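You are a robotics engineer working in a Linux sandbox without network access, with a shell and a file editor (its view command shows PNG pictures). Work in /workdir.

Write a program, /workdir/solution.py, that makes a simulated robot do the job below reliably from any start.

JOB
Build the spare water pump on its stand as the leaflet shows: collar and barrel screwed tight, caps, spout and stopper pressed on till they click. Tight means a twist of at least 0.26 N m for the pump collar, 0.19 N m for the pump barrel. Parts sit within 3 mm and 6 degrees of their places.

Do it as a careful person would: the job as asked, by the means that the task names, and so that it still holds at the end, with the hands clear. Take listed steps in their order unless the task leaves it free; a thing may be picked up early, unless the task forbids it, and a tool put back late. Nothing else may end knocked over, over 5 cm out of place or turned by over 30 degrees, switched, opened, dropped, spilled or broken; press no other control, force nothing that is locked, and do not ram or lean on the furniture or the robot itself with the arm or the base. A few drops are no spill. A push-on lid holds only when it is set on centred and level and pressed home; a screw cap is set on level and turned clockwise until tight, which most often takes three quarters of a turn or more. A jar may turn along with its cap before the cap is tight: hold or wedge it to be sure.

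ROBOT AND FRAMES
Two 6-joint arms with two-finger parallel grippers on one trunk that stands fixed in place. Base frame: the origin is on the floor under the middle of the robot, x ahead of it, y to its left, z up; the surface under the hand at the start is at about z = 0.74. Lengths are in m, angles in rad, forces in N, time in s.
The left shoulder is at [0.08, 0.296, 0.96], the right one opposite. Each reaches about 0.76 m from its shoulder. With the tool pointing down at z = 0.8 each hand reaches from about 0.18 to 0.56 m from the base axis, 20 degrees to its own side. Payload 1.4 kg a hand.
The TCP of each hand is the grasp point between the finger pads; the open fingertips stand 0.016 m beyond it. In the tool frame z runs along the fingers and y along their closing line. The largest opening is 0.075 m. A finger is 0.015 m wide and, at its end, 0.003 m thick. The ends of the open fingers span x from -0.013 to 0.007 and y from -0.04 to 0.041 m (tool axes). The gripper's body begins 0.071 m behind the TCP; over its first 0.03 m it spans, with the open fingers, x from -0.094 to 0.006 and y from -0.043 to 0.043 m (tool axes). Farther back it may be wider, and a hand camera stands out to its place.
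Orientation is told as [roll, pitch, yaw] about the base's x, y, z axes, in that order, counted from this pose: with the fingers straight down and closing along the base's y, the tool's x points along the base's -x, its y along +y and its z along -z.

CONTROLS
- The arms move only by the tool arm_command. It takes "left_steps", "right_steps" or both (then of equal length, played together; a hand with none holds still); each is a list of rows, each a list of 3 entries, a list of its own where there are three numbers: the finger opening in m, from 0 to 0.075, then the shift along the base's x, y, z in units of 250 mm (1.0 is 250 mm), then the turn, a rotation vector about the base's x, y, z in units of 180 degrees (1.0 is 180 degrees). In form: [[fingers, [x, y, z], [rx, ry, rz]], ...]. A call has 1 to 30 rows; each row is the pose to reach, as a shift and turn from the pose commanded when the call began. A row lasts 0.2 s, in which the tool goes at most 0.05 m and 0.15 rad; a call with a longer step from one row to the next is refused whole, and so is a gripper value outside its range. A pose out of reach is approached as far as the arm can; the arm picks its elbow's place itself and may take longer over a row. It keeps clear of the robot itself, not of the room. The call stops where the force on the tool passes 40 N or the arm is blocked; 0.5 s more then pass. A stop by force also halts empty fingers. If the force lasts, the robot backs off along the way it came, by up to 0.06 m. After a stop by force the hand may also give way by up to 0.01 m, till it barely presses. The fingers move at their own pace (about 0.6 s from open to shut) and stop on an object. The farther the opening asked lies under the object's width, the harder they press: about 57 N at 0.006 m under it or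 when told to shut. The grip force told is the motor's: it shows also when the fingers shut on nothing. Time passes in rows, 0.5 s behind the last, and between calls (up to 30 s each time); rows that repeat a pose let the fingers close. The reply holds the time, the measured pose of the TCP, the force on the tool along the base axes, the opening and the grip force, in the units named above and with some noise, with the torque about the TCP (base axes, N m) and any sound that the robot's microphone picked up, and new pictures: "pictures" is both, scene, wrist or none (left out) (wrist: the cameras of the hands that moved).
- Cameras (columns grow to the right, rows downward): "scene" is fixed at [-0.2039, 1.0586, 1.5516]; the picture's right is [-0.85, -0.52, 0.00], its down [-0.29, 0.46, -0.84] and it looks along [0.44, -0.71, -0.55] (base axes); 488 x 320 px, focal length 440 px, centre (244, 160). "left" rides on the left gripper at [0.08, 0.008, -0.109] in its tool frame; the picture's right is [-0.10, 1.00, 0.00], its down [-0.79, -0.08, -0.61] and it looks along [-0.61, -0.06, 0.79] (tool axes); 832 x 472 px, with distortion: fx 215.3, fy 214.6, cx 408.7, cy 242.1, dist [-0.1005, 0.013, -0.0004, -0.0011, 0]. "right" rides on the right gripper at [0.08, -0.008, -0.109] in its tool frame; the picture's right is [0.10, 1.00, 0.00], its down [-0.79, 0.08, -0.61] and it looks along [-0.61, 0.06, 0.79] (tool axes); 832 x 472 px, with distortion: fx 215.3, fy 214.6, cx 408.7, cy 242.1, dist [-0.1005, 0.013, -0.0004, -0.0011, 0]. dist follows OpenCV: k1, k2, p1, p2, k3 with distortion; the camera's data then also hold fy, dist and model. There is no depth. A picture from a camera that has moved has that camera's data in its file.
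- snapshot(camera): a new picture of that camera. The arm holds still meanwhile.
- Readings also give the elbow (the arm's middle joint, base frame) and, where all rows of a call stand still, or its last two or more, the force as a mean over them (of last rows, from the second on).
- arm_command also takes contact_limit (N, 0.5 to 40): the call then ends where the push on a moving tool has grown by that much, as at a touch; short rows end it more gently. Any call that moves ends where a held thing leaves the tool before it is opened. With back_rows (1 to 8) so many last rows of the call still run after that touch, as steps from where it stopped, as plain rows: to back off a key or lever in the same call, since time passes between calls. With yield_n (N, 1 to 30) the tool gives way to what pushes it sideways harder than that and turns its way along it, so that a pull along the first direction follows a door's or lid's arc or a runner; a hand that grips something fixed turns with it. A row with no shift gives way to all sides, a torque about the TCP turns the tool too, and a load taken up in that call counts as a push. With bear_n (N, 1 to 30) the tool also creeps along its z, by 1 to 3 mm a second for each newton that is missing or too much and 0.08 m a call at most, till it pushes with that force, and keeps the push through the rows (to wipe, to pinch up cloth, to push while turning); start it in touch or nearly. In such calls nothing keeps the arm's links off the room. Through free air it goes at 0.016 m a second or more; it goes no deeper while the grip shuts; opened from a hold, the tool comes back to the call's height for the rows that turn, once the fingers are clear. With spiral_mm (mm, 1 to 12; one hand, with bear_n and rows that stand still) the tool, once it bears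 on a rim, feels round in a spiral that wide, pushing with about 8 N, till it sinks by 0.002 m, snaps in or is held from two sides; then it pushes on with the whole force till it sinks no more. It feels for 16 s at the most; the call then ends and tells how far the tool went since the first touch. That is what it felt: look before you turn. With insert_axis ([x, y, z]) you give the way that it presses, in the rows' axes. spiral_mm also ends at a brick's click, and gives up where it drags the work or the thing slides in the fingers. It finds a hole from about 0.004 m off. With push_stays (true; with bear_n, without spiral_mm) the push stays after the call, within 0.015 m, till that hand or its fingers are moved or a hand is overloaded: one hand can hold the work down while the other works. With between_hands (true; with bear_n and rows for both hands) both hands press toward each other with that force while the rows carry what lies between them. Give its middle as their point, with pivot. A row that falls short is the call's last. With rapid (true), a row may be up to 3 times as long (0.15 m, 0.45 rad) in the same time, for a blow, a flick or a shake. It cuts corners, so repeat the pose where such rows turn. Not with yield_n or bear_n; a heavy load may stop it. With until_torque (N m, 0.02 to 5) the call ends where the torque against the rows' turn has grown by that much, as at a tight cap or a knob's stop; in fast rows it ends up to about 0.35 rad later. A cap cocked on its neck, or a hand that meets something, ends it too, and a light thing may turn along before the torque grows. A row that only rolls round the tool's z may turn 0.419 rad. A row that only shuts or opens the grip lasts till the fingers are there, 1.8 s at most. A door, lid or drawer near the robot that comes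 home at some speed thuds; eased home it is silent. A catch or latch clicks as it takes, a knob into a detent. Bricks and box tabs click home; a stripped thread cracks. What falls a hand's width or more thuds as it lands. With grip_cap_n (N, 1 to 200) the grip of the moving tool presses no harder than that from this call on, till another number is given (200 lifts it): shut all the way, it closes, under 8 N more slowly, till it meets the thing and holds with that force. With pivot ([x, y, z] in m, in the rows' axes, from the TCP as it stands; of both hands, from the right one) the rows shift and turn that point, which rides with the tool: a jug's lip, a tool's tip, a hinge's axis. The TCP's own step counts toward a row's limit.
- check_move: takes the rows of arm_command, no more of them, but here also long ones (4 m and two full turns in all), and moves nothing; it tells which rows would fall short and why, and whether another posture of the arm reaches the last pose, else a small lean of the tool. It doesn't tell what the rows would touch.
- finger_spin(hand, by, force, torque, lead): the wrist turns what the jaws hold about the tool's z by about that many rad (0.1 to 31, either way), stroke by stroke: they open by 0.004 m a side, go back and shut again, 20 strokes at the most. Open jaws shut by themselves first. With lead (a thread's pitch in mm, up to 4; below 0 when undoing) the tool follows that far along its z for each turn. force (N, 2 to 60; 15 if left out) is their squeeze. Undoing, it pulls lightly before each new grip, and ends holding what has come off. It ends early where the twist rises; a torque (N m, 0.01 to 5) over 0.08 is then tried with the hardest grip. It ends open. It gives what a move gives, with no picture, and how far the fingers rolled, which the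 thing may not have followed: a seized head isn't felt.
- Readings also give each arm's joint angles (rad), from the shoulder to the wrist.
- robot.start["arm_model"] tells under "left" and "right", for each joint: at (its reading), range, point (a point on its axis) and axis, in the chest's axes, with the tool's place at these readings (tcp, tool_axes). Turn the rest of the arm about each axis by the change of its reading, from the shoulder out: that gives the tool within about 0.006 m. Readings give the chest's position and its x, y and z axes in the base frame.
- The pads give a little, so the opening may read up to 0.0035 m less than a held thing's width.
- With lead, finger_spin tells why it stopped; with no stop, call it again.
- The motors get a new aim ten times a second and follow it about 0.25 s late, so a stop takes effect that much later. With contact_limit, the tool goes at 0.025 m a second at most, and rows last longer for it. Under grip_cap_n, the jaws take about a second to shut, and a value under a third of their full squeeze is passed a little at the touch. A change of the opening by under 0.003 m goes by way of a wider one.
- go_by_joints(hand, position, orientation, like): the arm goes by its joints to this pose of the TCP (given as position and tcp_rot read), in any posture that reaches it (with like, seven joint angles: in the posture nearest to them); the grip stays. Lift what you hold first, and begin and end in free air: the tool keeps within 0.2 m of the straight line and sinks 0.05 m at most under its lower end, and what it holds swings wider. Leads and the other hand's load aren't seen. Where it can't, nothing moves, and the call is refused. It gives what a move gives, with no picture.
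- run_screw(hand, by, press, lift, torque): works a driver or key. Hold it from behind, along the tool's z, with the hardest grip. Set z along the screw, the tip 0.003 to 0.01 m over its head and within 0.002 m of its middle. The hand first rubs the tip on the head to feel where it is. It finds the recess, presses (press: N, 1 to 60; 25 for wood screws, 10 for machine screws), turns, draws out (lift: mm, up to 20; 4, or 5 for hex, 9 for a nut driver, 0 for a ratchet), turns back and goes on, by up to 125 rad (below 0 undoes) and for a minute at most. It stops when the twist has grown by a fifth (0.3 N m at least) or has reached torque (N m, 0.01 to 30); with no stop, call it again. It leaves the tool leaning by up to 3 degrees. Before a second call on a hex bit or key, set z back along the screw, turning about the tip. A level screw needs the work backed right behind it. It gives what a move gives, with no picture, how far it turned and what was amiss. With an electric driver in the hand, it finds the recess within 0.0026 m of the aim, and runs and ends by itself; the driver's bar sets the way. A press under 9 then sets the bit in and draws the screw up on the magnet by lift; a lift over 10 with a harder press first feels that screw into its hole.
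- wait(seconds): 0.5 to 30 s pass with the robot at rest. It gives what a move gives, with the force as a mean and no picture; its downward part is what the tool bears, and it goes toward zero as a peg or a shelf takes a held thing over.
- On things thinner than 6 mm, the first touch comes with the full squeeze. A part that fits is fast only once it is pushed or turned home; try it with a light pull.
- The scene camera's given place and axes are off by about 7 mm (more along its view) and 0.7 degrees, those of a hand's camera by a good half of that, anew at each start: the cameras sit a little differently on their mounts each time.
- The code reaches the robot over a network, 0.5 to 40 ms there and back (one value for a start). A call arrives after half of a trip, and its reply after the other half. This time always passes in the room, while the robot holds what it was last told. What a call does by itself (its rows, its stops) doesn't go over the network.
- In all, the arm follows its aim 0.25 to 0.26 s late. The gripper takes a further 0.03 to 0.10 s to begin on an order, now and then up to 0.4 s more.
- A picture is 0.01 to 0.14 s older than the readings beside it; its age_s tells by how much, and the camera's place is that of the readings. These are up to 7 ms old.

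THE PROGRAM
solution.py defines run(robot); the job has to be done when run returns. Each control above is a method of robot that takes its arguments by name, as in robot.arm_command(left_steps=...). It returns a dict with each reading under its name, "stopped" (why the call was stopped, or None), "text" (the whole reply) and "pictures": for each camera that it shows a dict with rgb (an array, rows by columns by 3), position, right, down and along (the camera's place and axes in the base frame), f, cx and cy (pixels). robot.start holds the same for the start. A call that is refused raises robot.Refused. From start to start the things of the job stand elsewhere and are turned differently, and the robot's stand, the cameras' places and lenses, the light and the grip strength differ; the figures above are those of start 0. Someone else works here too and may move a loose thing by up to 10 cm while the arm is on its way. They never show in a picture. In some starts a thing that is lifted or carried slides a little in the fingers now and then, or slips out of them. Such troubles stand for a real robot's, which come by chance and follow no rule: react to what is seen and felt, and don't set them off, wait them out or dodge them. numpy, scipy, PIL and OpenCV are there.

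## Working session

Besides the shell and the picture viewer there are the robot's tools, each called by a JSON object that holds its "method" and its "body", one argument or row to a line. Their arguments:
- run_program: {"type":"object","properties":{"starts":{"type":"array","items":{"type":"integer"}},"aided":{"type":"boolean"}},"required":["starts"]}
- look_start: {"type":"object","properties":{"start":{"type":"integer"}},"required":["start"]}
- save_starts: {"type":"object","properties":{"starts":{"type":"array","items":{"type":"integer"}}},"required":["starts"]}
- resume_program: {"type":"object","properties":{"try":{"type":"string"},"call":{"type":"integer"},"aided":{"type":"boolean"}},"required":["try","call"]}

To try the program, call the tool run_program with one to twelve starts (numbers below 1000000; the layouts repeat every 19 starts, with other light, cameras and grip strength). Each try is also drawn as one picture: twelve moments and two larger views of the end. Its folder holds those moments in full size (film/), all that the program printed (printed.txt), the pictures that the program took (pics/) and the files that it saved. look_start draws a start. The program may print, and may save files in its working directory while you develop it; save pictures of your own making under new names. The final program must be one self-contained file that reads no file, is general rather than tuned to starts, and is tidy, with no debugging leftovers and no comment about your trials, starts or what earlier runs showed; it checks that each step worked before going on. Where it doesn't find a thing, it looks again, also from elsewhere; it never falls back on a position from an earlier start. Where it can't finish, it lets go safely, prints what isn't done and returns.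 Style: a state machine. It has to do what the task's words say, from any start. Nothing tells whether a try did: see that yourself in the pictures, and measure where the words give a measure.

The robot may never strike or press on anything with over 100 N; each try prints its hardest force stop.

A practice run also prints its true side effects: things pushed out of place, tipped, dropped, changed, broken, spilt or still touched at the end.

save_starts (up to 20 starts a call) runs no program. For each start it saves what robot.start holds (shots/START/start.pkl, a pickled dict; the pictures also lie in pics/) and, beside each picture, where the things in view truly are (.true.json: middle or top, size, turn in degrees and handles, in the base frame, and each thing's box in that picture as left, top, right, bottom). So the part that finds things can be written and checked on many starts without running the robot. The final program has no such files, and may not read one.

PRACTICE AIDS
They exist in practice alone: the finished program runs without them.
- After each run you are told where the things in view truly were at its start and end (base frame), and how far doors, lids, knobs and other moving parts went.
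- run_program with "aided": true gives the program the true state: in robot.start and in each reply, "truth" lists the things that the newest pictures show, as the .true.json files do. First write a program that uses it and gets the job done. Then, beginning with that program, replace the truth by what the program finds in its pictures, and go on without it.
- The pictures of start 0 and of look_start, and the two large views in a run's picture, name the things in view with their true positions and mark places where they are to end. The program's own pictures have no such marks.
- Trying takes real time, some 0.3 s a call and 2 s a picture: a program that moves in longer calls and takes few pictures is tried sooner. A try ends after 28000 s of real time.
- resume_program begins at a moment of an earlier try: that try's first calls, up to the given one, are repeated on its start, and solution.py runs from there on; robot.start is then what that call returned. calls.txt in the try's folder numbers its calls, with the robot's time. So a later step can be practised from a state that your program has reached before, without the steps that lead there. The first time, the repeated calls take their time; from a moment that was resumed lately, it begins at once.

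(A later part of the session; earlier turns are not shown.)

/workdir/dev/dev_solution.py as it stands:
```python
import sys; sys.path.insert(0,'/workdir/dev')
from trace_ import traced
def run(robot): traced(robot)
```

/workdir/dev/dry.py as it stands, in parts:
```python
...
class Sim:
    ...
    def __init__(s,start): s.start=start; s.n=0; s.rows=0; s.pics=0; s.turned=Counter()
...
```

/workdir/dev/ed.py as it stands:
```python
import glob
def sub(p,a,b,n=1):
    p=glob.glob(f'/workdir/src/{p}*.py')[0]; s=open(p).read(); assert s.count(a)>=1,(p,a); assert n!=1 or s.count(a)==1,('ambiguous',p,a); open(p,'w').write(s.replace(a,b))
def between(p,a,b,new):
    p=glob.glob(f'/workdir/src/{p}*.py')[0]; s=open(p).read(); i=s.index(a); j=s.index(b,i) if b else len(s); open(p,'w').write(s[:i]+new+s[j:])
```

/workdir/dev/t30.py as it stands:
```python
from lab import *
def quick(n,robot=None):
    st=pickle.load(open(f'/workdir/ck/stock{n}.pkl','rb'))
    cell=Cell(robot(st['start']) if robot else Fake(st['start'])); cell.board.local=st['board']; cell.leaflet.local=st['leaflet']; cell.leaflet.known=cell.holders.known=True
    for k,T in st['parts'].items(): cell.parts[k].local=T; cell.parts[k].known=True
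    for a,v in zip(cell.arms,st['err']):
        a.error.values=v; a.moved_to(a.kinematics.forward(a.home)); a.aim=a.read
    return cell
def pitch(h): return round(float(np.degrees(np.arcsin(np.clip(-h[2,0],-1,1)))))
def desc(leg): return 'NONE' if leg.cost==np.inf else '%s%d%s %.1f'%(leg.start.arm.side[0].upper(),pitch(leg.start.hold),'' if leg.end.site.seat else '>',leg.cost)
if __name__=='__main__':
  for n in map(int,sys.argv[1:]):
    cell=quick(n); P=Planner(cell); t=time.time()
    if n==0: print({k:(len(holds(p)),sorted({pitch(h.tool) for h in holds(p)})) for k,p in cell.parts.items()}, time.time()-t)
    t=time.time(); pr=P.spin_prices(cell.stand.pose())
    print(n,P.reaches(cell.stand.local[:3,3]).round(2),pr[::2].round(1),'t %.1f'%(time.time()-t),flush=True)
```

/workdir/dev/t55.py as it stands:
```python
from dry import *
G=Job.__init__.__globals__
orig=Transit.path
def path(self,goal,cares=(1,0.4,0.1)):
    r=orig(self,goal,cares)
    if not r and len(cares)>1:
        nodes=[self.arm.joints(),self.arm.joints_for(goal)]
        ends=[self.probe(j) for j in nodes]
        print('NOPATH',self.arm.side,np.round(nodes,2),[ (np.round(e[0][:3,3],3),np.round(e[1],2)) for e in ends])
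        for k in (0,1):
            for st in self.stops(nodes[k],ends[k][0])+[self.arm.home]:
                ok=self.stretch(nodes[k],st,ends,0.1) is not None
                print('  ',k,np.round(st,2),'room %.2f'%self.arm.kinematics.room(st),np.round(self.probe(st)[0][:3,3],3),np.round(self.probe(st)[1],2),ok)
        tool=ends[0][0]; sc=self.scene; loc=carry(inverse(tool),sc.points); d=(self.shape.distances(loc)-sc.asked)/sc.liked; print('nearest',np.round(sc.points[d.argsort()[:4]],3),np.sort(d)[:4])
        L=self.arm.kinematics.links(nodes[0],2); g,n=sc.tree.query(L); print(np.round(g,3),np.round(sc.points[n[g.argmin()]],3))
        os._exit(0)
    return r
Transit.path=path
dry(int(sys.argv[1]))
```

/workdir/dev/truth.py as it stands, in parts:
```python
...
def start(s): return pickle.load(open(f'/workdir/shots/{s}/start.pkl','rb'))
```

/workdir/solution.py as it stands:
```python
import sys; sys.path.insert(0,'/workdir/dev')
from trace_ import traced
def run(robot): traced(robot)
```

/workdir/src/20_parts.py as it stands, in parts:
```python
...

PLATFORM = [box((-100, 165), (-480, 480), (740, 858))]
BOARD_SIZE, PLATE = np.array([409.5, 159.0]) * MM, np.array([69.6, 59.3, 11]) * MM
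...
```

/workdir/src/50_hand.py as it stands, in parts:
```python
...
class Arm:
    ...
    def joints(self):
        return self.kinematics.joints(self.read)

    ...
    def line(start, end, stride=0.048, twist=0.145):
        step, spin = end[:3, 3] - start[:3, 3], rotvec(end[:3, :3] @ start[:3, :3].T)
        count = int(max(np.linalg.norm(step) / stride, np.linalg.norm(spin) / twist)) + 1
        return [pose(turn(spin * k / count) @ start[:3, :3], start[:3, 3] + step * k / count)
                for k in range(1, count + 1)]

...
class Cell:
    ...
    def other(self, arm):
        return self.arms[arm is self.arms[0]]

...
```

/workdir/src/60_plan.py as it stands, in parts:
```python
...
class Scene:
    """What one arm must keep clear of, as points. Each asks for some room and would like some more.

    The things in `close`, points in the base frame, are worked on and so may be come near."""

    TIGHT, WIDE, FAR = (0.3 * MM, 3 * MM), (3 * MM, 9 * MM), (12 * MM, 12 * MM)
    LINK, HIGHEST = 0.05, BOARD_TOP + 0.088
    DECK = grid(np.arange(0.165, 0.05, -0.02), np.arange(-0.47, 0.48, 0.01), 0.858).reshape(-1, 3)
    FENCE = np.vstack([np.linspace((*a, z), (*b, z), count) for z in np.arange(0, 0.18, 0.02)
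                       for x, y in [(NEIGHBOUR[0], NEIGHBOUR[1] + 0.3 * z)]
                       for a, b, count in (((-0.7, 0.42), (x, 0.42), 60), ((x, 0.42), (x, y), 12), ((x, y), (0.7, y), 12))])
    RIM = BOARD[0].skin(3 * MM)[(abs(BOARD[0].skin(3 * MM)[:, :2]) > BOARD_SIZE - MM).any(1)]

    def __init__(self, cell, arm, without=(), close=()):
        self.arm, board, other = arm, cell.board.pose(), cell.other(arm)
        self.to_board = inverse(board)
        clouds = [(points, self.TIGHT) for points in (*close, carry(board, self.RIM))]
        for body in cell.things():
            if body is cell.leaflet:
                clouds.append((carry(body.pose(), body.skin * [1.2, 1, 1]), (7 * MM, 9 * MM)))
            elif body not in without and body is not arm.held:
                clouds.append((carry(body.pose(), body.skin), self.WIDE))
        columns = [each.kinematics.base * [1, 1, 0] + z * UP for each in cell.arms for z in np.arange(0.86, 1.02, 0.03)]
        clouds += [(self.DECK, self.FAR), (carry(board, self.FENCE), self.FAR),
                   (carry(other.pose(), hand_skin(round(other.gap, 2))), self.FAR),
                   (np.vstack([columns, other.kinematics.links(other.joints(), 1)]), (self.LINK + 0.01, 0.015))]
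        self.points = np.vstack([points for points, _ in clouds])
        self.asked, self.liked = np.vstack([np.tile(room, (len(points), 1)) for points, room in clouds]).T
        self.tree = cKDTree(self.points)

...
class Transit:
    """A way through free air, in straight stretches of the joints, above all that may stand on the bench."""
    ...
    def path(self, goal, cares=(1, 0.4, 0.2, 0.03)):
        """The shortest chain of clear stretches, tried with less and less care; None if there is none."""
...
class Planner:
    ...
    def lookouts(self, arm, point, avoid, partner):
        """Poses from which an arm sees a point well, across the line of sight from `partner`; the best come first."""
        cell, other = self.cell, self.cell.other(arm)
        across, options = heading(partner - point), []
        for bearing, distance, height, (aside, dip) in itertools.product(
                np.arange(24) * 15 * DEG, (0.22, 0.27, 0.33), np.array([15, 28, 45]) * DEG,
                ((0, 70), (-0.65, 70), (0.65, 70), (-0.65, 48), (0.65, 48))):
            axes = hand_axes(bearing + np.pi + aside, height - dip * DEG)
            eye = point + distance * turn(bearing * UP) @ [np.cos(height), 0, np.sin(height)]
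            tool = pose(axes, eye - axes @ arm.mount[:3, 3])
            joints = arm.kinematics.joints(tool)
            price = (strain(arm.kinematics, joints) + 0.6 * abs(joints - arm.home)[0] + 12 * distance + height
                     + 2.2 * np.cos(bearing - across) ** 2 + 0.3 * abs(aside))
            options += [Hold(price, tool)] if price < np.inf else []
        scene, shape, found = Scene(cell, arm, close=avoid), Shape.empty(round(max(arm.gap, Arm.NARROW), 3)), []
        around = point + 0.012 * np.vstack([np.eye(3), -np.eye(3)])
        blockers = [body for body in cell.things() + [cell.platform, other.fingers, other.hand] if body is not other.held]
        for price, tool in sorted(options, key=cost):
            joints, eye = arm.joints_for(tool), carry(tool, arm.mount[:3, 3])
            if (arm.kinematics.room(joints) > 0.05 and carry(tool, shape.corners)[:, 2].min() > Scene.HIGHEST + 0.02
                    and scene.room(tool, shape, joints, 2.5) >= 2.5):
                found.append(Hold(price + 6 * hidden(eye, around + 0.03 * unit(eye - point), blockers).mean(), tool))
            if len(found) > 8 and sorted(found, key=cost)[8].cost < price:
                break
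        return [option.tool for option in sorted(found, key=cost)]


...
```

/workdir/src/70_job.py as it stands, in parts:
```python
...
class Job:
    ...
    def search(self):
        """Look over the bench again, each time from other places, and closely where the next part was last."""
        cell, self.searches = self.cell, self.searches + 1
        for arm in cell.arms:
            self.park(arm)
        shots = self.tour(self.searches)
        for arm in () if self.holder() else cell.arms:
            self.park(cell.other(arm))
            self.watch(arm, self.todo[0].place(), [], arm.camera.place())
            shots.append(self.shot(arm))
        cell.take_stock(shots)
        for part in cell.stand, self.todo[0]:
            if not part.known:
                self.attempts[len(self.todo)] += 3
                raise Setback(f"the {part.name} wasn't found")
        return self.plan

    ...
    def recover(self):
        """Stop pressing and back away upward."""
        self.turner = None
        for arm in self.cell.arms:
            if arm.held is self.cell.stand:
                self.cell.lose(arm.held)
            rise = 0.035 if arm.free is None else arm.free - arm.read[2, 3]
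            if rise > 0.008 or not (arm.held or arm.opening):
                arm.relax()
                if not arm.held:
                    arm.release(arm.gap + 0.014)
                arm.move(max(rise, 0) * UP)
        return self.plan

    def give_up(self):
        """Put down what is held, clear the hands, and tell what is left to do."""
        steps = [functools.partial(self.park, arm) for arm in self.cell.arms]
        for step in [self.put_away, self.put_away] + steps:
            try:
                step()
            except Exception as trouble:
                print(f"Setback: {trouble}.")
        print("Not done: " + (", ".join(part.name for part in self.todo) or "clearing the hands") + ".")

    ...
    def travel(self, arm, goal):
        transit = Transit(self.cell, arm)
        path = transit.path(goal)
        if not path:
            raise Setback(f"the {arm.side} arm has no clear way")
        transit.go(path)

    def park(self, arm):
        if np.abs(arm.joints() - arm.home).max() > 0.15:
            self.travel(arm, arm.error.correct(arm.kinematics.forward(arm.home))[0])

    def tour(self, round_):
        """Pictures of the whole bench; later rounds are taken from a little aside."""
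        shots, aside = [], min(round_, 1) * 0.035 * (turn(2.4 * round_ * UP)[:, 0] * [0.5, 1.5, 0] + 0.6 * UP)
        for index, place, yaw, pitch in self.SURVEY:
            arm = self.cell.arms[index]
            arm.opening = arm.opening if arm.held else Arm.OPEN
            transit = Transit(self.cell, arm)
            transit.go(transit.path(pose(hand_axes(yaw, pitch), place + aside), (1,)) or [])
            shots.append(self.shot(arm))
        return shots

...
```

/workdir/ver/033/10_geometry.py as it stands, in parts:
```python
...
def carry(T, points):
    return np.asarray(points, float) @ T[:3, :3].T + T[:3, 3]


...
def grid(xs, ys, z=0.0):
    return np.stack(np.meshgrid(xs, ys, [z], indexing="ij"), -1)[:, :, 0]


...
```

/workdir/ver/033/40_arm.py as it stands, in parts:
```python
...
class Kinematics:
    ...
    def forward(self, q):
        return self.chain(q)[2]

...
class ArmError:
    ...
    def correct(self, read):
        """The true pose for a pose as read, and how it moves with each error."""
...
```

```bash
cd /workdir/dev; sed -i 's/cares=(1,0.4,0.1)/cares=(1,0.4,0.2,0.03)/; s/ends,0.1)/ends,0.03)/' t55.py; python -u t55.py 13
```

```text
NOPATH left [[ 0.34  0.57  1.4   1.26  0.94 -1.79]
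 [-0.61 -0.07  1.73  1.19  1.57 -0.  ]] [(array([0.414, 0.109, 0.91 ]), array([-0.1 ,  4.73])), (array([0.288, 0.453, 1.019]), array([ 5. , 13.7]))]
   0 [ 0.34  0.56  1.26  1.41  0.94 -1.79] room 0.13 [0.414 0.109 0.95 ] [-0.36  8.05] False
   0 [ 0.34  0.58  1.03  1.62  0.94 -1.79] room -0.08 [0.414 0.109 1.   ] [-0.05 12.21] False
   0 [ 0.31  0.75  1.03  1.47  0.95 -1.83] room 0.07 [0.454 0.109 0.93 ] [1.38 6.38] False
   0 [ 0.38  0.41  1.57  1.23  0.94 -1.75] room 0.31 [0.374 0.109 0.93 ] [-2.11  6.39] False
   0 [ 0.24  0.54  1.38  1.38  0.96 -1.91] room 0.15 [0.414 0.149 0.93 ] [-0.08  6.39] False
   0 [ 0.43  0.61  1.26  1.29  0.93 -1.68] room 0.24 [0.414 0.069 0.93 ] [-0.52  6.38] False
   0 [ 0.34  0.45  1.4   1.26  0.94 -1.79] room 0.27 [0.417 0.108 0.955] [-1.34  8.3 ] False
   0 [ 0.34  0.27  1.4   1.26  0.94 -1.79] room 0.27 [0.412 0.11  1.022] [-1.73 13.68] False
   0 [ 0.24  0.47  1.4   1.26  0.94 -1.79] room 0.27 [0.434 0.144 0.948] [-0.06  7.72] False
   0 [ 0.44  0.47  1.4   1.26  0.94 -1.79] room 0.27 [0.396 0.074 0.947] [-1.06  7.67] False
   0 [ 0.34 -0.07  1.72  1.19  1.57 -1.79] room 0.27 [0.381 0.231 1.034] [-2.47 14.71] False
   0 [ 0.34  0.25  1.56  1.22  1.26 -1.79] room 0.27 [0.404 0.167 0.973] [-1.64  9.71] False
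   0 [ 0.34 -0.62  1.92  1.29  1.57 -1.79] room 0.25 [0.279 0.267 1.093] [ 1.7  19.42] False
   0 [-0.61 -0.07  1.72  1.19  1.57 -0.  ] room 0.35 [0.288 0.453 1.019] [ 5.   13.73] False
   1 [-0.61 -0.04  1.53  1.34  1.57  0.  ] room 0.19 [0.288 0.453 1.059] [ 5.   17.02] True
   1 [-0.61  0.05  1.23  1.56  1.57  0.  ] room -0.03 [0.288 0.453 1.109] [ 5.   21.18] True
   1 [-0.54  0.07  1.51  1.26  1.59  0.07] room 0.27 [0.328 0.453 1.039] [ 5.   15.35] True
   1 [-0.7  -0.17  1.74  1.28  1.54 -0.09] room 0.25 [0.248 0.453 1.039] [ 5.   15.35] True
   1 [-0.72  0.04  1.54  1.27  1.54 -0.11] room 0.27 [0.288 0.493 1.039] [ 5.   15.35] True
   1 [-0.48 -0.13  1.71  1.27  1.6   0.13] room 0.27 [0.288 0.413 1.039] [ 5.   15.35] True
   1 [-0.61 -0.19  1.73  1.19  1.57 -0.  ] room 0.35 [0.281 0.449 1.048] [ 5.   16.16] True
   1 [-0.61 -0.37  1.73  1.19  1.57 -0.  ] room 0.35 [0.264 0.438 1.09 ] [ 5.   19.67] True
   1 [-0.71 -0.17  1.73  1.19  1.57 -0.  ] room 0.35 [0.266 0.471 1.043] [ 5.   15.72] True
   1 [-0.51 -0.17  1.73  1.19  1.57 -0.  ] room 0.35 [0.296 0.427 1.044] [ 5.   15.78] True
   1 [-0.61 -0.07  1.72  1.19  1.57 -0.  ] room 0.35 [0.288 0.454 1.019] [ 5.   13.73] True
   1 [-0.61 -0.07  1.73  1.19  1.57 -0.  ] room 0.35 [0.288 0.453 1.019] [ 5.   13.72] True
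   1 [-0.61 -0.62  1.92  1.29  1.57 -0.  ] room 0.25 [0.203 0.395 1.067] [ 2.64 17.71] True
   1 [-0.61 -0.07  1.72  1.19  1.57 -0.  ] room 0.35 [0.288 0.453 1.019] [ 5.   13.73] True
nearest [[0.295 0.109 1.086]
 [0.413 0.088 0.896]
 [0.395 0.097 0.896]
 [0.414 0.089 0.894]] [-0.0982  0.4696  0.5046  0.5129]
[0.173 0.156 0.136 0.127 0.131 0.147 0.172 0.172 0.168 0.165 0.162 0.16  0.159 0.159 0.183] [0.295 0.109 1.086]
```

View /workdir/start0/pics/000_scene.png

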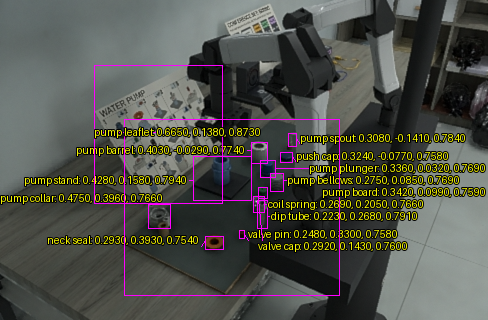

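```bash
cd /workdir/dev; ls ../shots | head -30 | tr '\n' ' '; ls ../shots/0/pics; cat > t57.py <<'EOF'
from lab import *
ims=[]
for n in (0,3,7):
    st=pickle.load(open(f'/workdir/shots/{n}/start.pkl','rb')); p=st['pictures']['scene']
    im=np.uint8(255*(p['rgb']/255.)**0.55); im=cv2.resize(im,None,fx=2,fy=2,interpolation=cv2.INTER_CUBIC)
    def px(P):
        d=np.array(P)-p['position']; z=d@np.array(p['along']); return (int(2*(p['cx']+p['f']*(d@np.array(p['right']))/z)),int(2*(p['cy']+p['f']*(d@np.array(p['down']))/z)))
    for x,y in ((-0.11,0.03),(-0.05,0.03),(-0.05,-0.03),(-0.11,-0.03)): cv2.line(im,px((x,y,0.858)),px((x,y,1.35)),(255,0,0),1)
    c=[(0.165,0.48),(0.165,-0.48),(-0.1,-0.48),(-0.1,0.48)]
    for a,b in zip(c,c[1:]+c[:1]): cv2.line(im,px((*a,0.858)),px((*b,0.858)),(0,255,0),1)
    ims.append(im[:,480:])
cv2.imwrite('/workdir/v/a.png',np.hstack(ims)[...,::-1])
EOF
python t57.py
```

```text
0 1 10 11 12 13 14 15 16 17 18 19 2 20 21 22 23 24 25 26 27 28 29 3 30 31 32 33 34 35 000_left.json
000_left.png
000_left.true.json
000_right.json
000_right.png
000_right.true.json
000_scene.json
000_scene.png
000_scene.true.json
```

View /workdir/v/a.png

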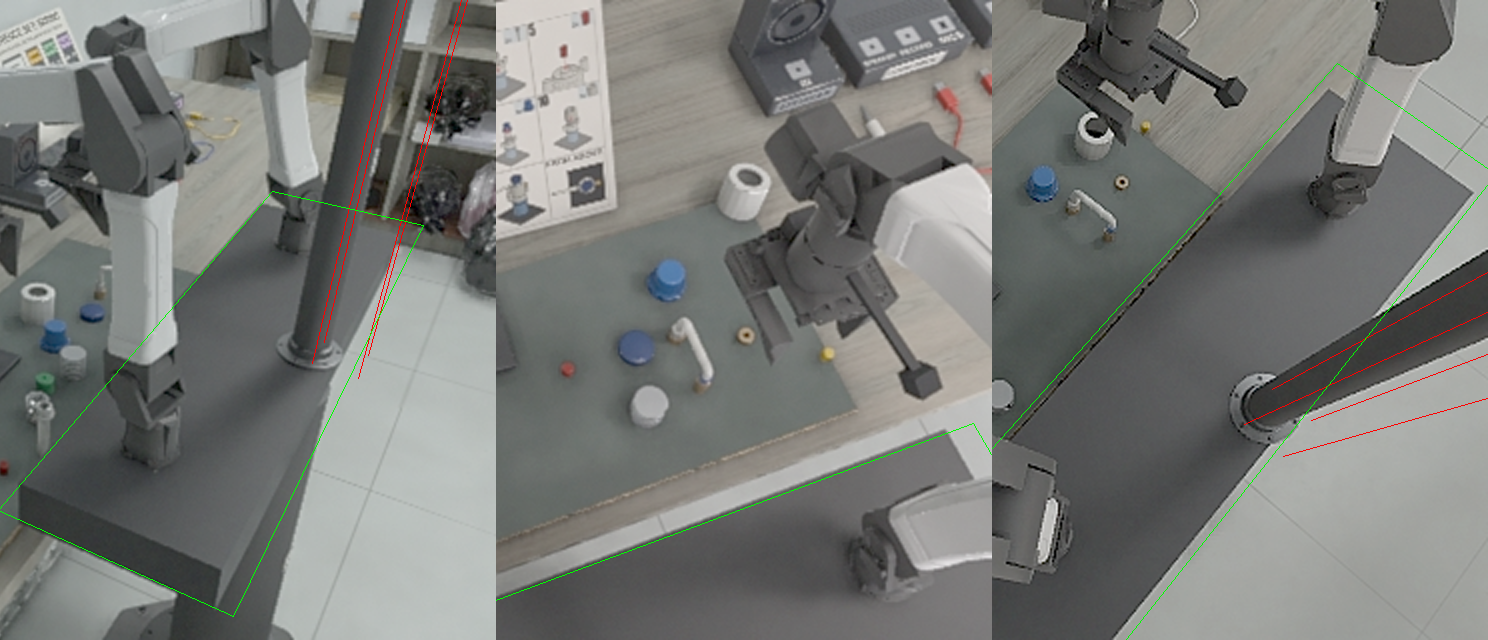

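```bash
cd /workdir/dev; cat > e36.py <<'EOF'
from ed import *
sub('20','box((-100, 165), (-480, 480), (740, 858))','box((-80, 165), (-480, 480), (810, 858))')
sub('60','''    DECK = grid(np.arange(0.165, 0.05, -0.02), np.arange(-0.47, 0.48, 0.01), 0.858).reshape(-1, 3)
''','''    DECK = grid(0.165 - np.r_[0:0.1:0.02, 0.1:0.25:0.04], np.arange(-0.47, 0.48, 0.01), 0.858).reshape(-1, 3)
    MAST = np.linspace((-0.04, 0, 0.86), (-0.04, 0, 1.4), 19)
''')
sub('60','''    The things in `close`, points in the base frame, are worked on and so may be come near."""''','''    The clouds in `close` are worked on and so may be come near; those in `more` count like any other thing."""''')
sub('60','def __init__(self, cell, arm, without=(), close=()):','def __init__(self, cell, arm, without=(), close=(), more=()):')
sub('60','''for points in (*close, carry(board, self.RIM))]
''','''for points in (*close, carry(board, self.RIM))]
        clouds += [(points, self.WIDE) for points in more]
''')
sub('60','np.vstack([columns, other.kin','np.vstack([columns, self.MAST, other.kin')
sub('60','Scene(cell, arm, close=avoid)','Scene(cell, arm, more=avoid)')
between('70','    def park(self','    def tour(self','''    def park(self, *arms):
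        """Send arms home; one that is shut in by the other goes second."""
        goals = {arm: arm.error.correct(arm.kinematics.forward(arm.home))[0] for arm in arms
                 if np.abs(arm.joints() - arm.home).max() > 0.15}
        for arm in sorted(goals, key=lambda arm: len(goals) > 1 and not Transit(self.cell, arm).path(goals[arm], (1,))):
            self.travel(arm, goals[arm])

''')
sub('70','''        for arm in cell.arms:
            self.park(arm)
''','''        self.park(*cell.arms)
''',2)
sub('70','''        for arm in self.cell.arms:
            self.park(arm)
''','''        self.park(*self.cell.arms)
''')
sub('70','''        steps = [functools.partial(self.park, arm) for arm in self.cell.arms]
        for step in [self.put_away, self.put_away] + steps:''','''        parks = [functools.partial(self.park, arm) for arm in self.cell.arms]
        for step in 2 * [self.put_away] + 2 * parks:''')
EOF
python e36.py; (timeout 570 python -u dry.py 13 4 5 6 7 > /tmp/d1.txt 2>&1 &) ; timeout 570 python -u dry.py 1 8 10 11 12 > /tmp/d2.txt 2>&1; sleep 5; cat /tmp/d1.txt /tmp/d2.txt | sed -e 's/ >0\.[0-9]//g' -e 's/\/18(0\.[0-9])//g'
```

```text
13 SLIDE36 stand:L0 seal:L0 o26/108 colla:L0 >1.0 o33/123 tube:L12 o26/107 pin:L0 o27/78 valve:L0 o26/78 sprin:L0 o26/63 bello:L0 o26/63 plung:R24 o26/110 barre:L52/12(2.2) o21/106 push :R24 o26/95 spout:R12 o27/80 stopp:R0 v stopp:L36 o26/121 The pump is built. | strokes [6, 6] calls 316 rows 3715 pics 116 t 110
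4 SLIDE79 stand:R12 seal:L0 o26/110 colla:L-15/12(1.0) >1.0 o32/95 tube:L12 o26/124 pin:L12 o26/108 valve:L0 o32/114 sprin:L24 o27/78 bello:R12 o26/124 plung:R12 o27/79 barre:R12 o26/109 push :R12 o26/109 spout:R12 o26/109 stopp:R0/18(2.4) >2.1 o26/79 The pump is built. | strokes [6, 6] calls 303 rows 3690 pics 112 t 137
5 seal:L0 o27/96 colla:L0 o33/81 tube:L12 o27/110 pin:L0 o27/96 valve:L0 o27/81 sprin:L12 o27/95 bello:L0 o27/51 plung:L12 o27/95 barre:L12 o27/95 push :L12 o27/80 spout:R24 o33/107 stopp:L44 o27/145 The pump is built. | strokes [6, 6] calls 286 rows 3370 pics 110 t 62
6 seal:L0 o26/107 colla:L0 >1.2 o32/77 tube:L0/8(1.7) >1.2 o32/102 pin:L12 o26/76 valve:L12 o26/91 sprin:L24 o27/90 bello:L24 o27/90 plung:L12 o27/91 barre:L-15/8(1.7) o27/98 push :L12 o26/91 spout:R24 o26/111 stopp:L44 o26/105 The pump is built. | strokes [6, 6] calls 290 rows 3508 pics 110 t 70
7 seal:L0 o27/110 colla:L0 >1.0 o33/129 tube:L12 o27/94 pin:L0 o27/80 valve:L0 o22/110 sprin:L0 o22/110 bello:L-15 o33/110 plung:L12 o27/94 barre:R36 o27/123 push :L12 o27/94 spout:L12 o27/78 stopp:R0 v stopp:L0 >1.5 o27/99 The pump is built. | strokes [6, 6] calls 301 rows 3616 pics 114 t 80
1 seal:L0 o33/144 colla:L0 o32/125 tube:L12 o27/113 pin:L0 o27/129 valve:L-15/18(2.2) o27/103 sprin:L0 o27/129 bello:L12 o27/128 plung:R12 o32/150 barre:R12 o32/150 push :L0 o27/144 spout:R12 o32/149 stopp:L-15 o26/81 The pump is built. | strokes [6, 6] calls 291 rows 3580 pics 110 t 136
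8 seal:L0 v SLIDE80 stand:L0 seal:L12 o27/95 colla:L0 o33/141 tube:L12 o26/110 pin:L24 o27/94 valve:L12 o26/95 sprin:L12 o26/95 bello:L12 o26/95 plung:R36 o26/91 barre:L12 o27/95 push :L12 o27/80 spout:R36 o27/91 stopp:L52/8(1.8) o27/95 The pump is built. | strokes [6, 6] calls 315 rows 3715 pics 116 t 90
10 seal:L-15 o32/97 colla:L0 >1.0 o32/94 stopp:R-15/18(1.3) v tube:L12 o26/107 pin:L24 o26/106 valve:R12 o27/111 sprin:L12 o26/107 bello:R12 o27/81 plung:R12 o27/81 barre:R12 o27/96 push :R-15/8(2.2) o27/78 spout:L12 o27/77 stopp:R44 o27/113 The pump is built. | strokes [6, 6] calls 306 rows 3792 pics 114 t 121
11 seal:L-15 o57/178 colla:L-15 o27/78 tube:L12 o27/117 pin:L0 o21/118 valve:L12 o27/102 sprin:L0 o26/73 bello:R24 o27/130 plung:L12 o27/102 barre:L12 o27/102 push :R36/18(1.4) o27/114 spout:R12 o27/115 stopp:L52 >2.0 o27/121 The pump is built. | strokes [6, 6] calls 282 rows 3384 pics 109 t 83
12 bello:L0 v SLIDE170 stand:R24 seal:L12 o33/125 colla:L12 o27/95 tube:L24 o32/95 pin:L12 o27/110 valve:R12 o27/92 sprin:L12 o27/110 bello:L12 o27/110 plung:R12 o27/92 barre:R12 o27/92 push :R12 o27/92 spout:R12 o26/91 stopp:R0 >1.6 o26/61 The pump is built. | strokes [6, 6] calls 315 rows 3801 pics 116 t 75
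```

```bash
cd /workdir/dev; python - <<'EOF'
from ed import *
sub('60','(0.22, 0.27, 0.33), np.array','(0.22, 0.27, 0.33, 0.4), np.array')
EOF
cd ..; mkdir -p ver/034; cp src/*.py ver/034/; cp dev/dev_solution.py solution.py
```

```text
(no output)
```

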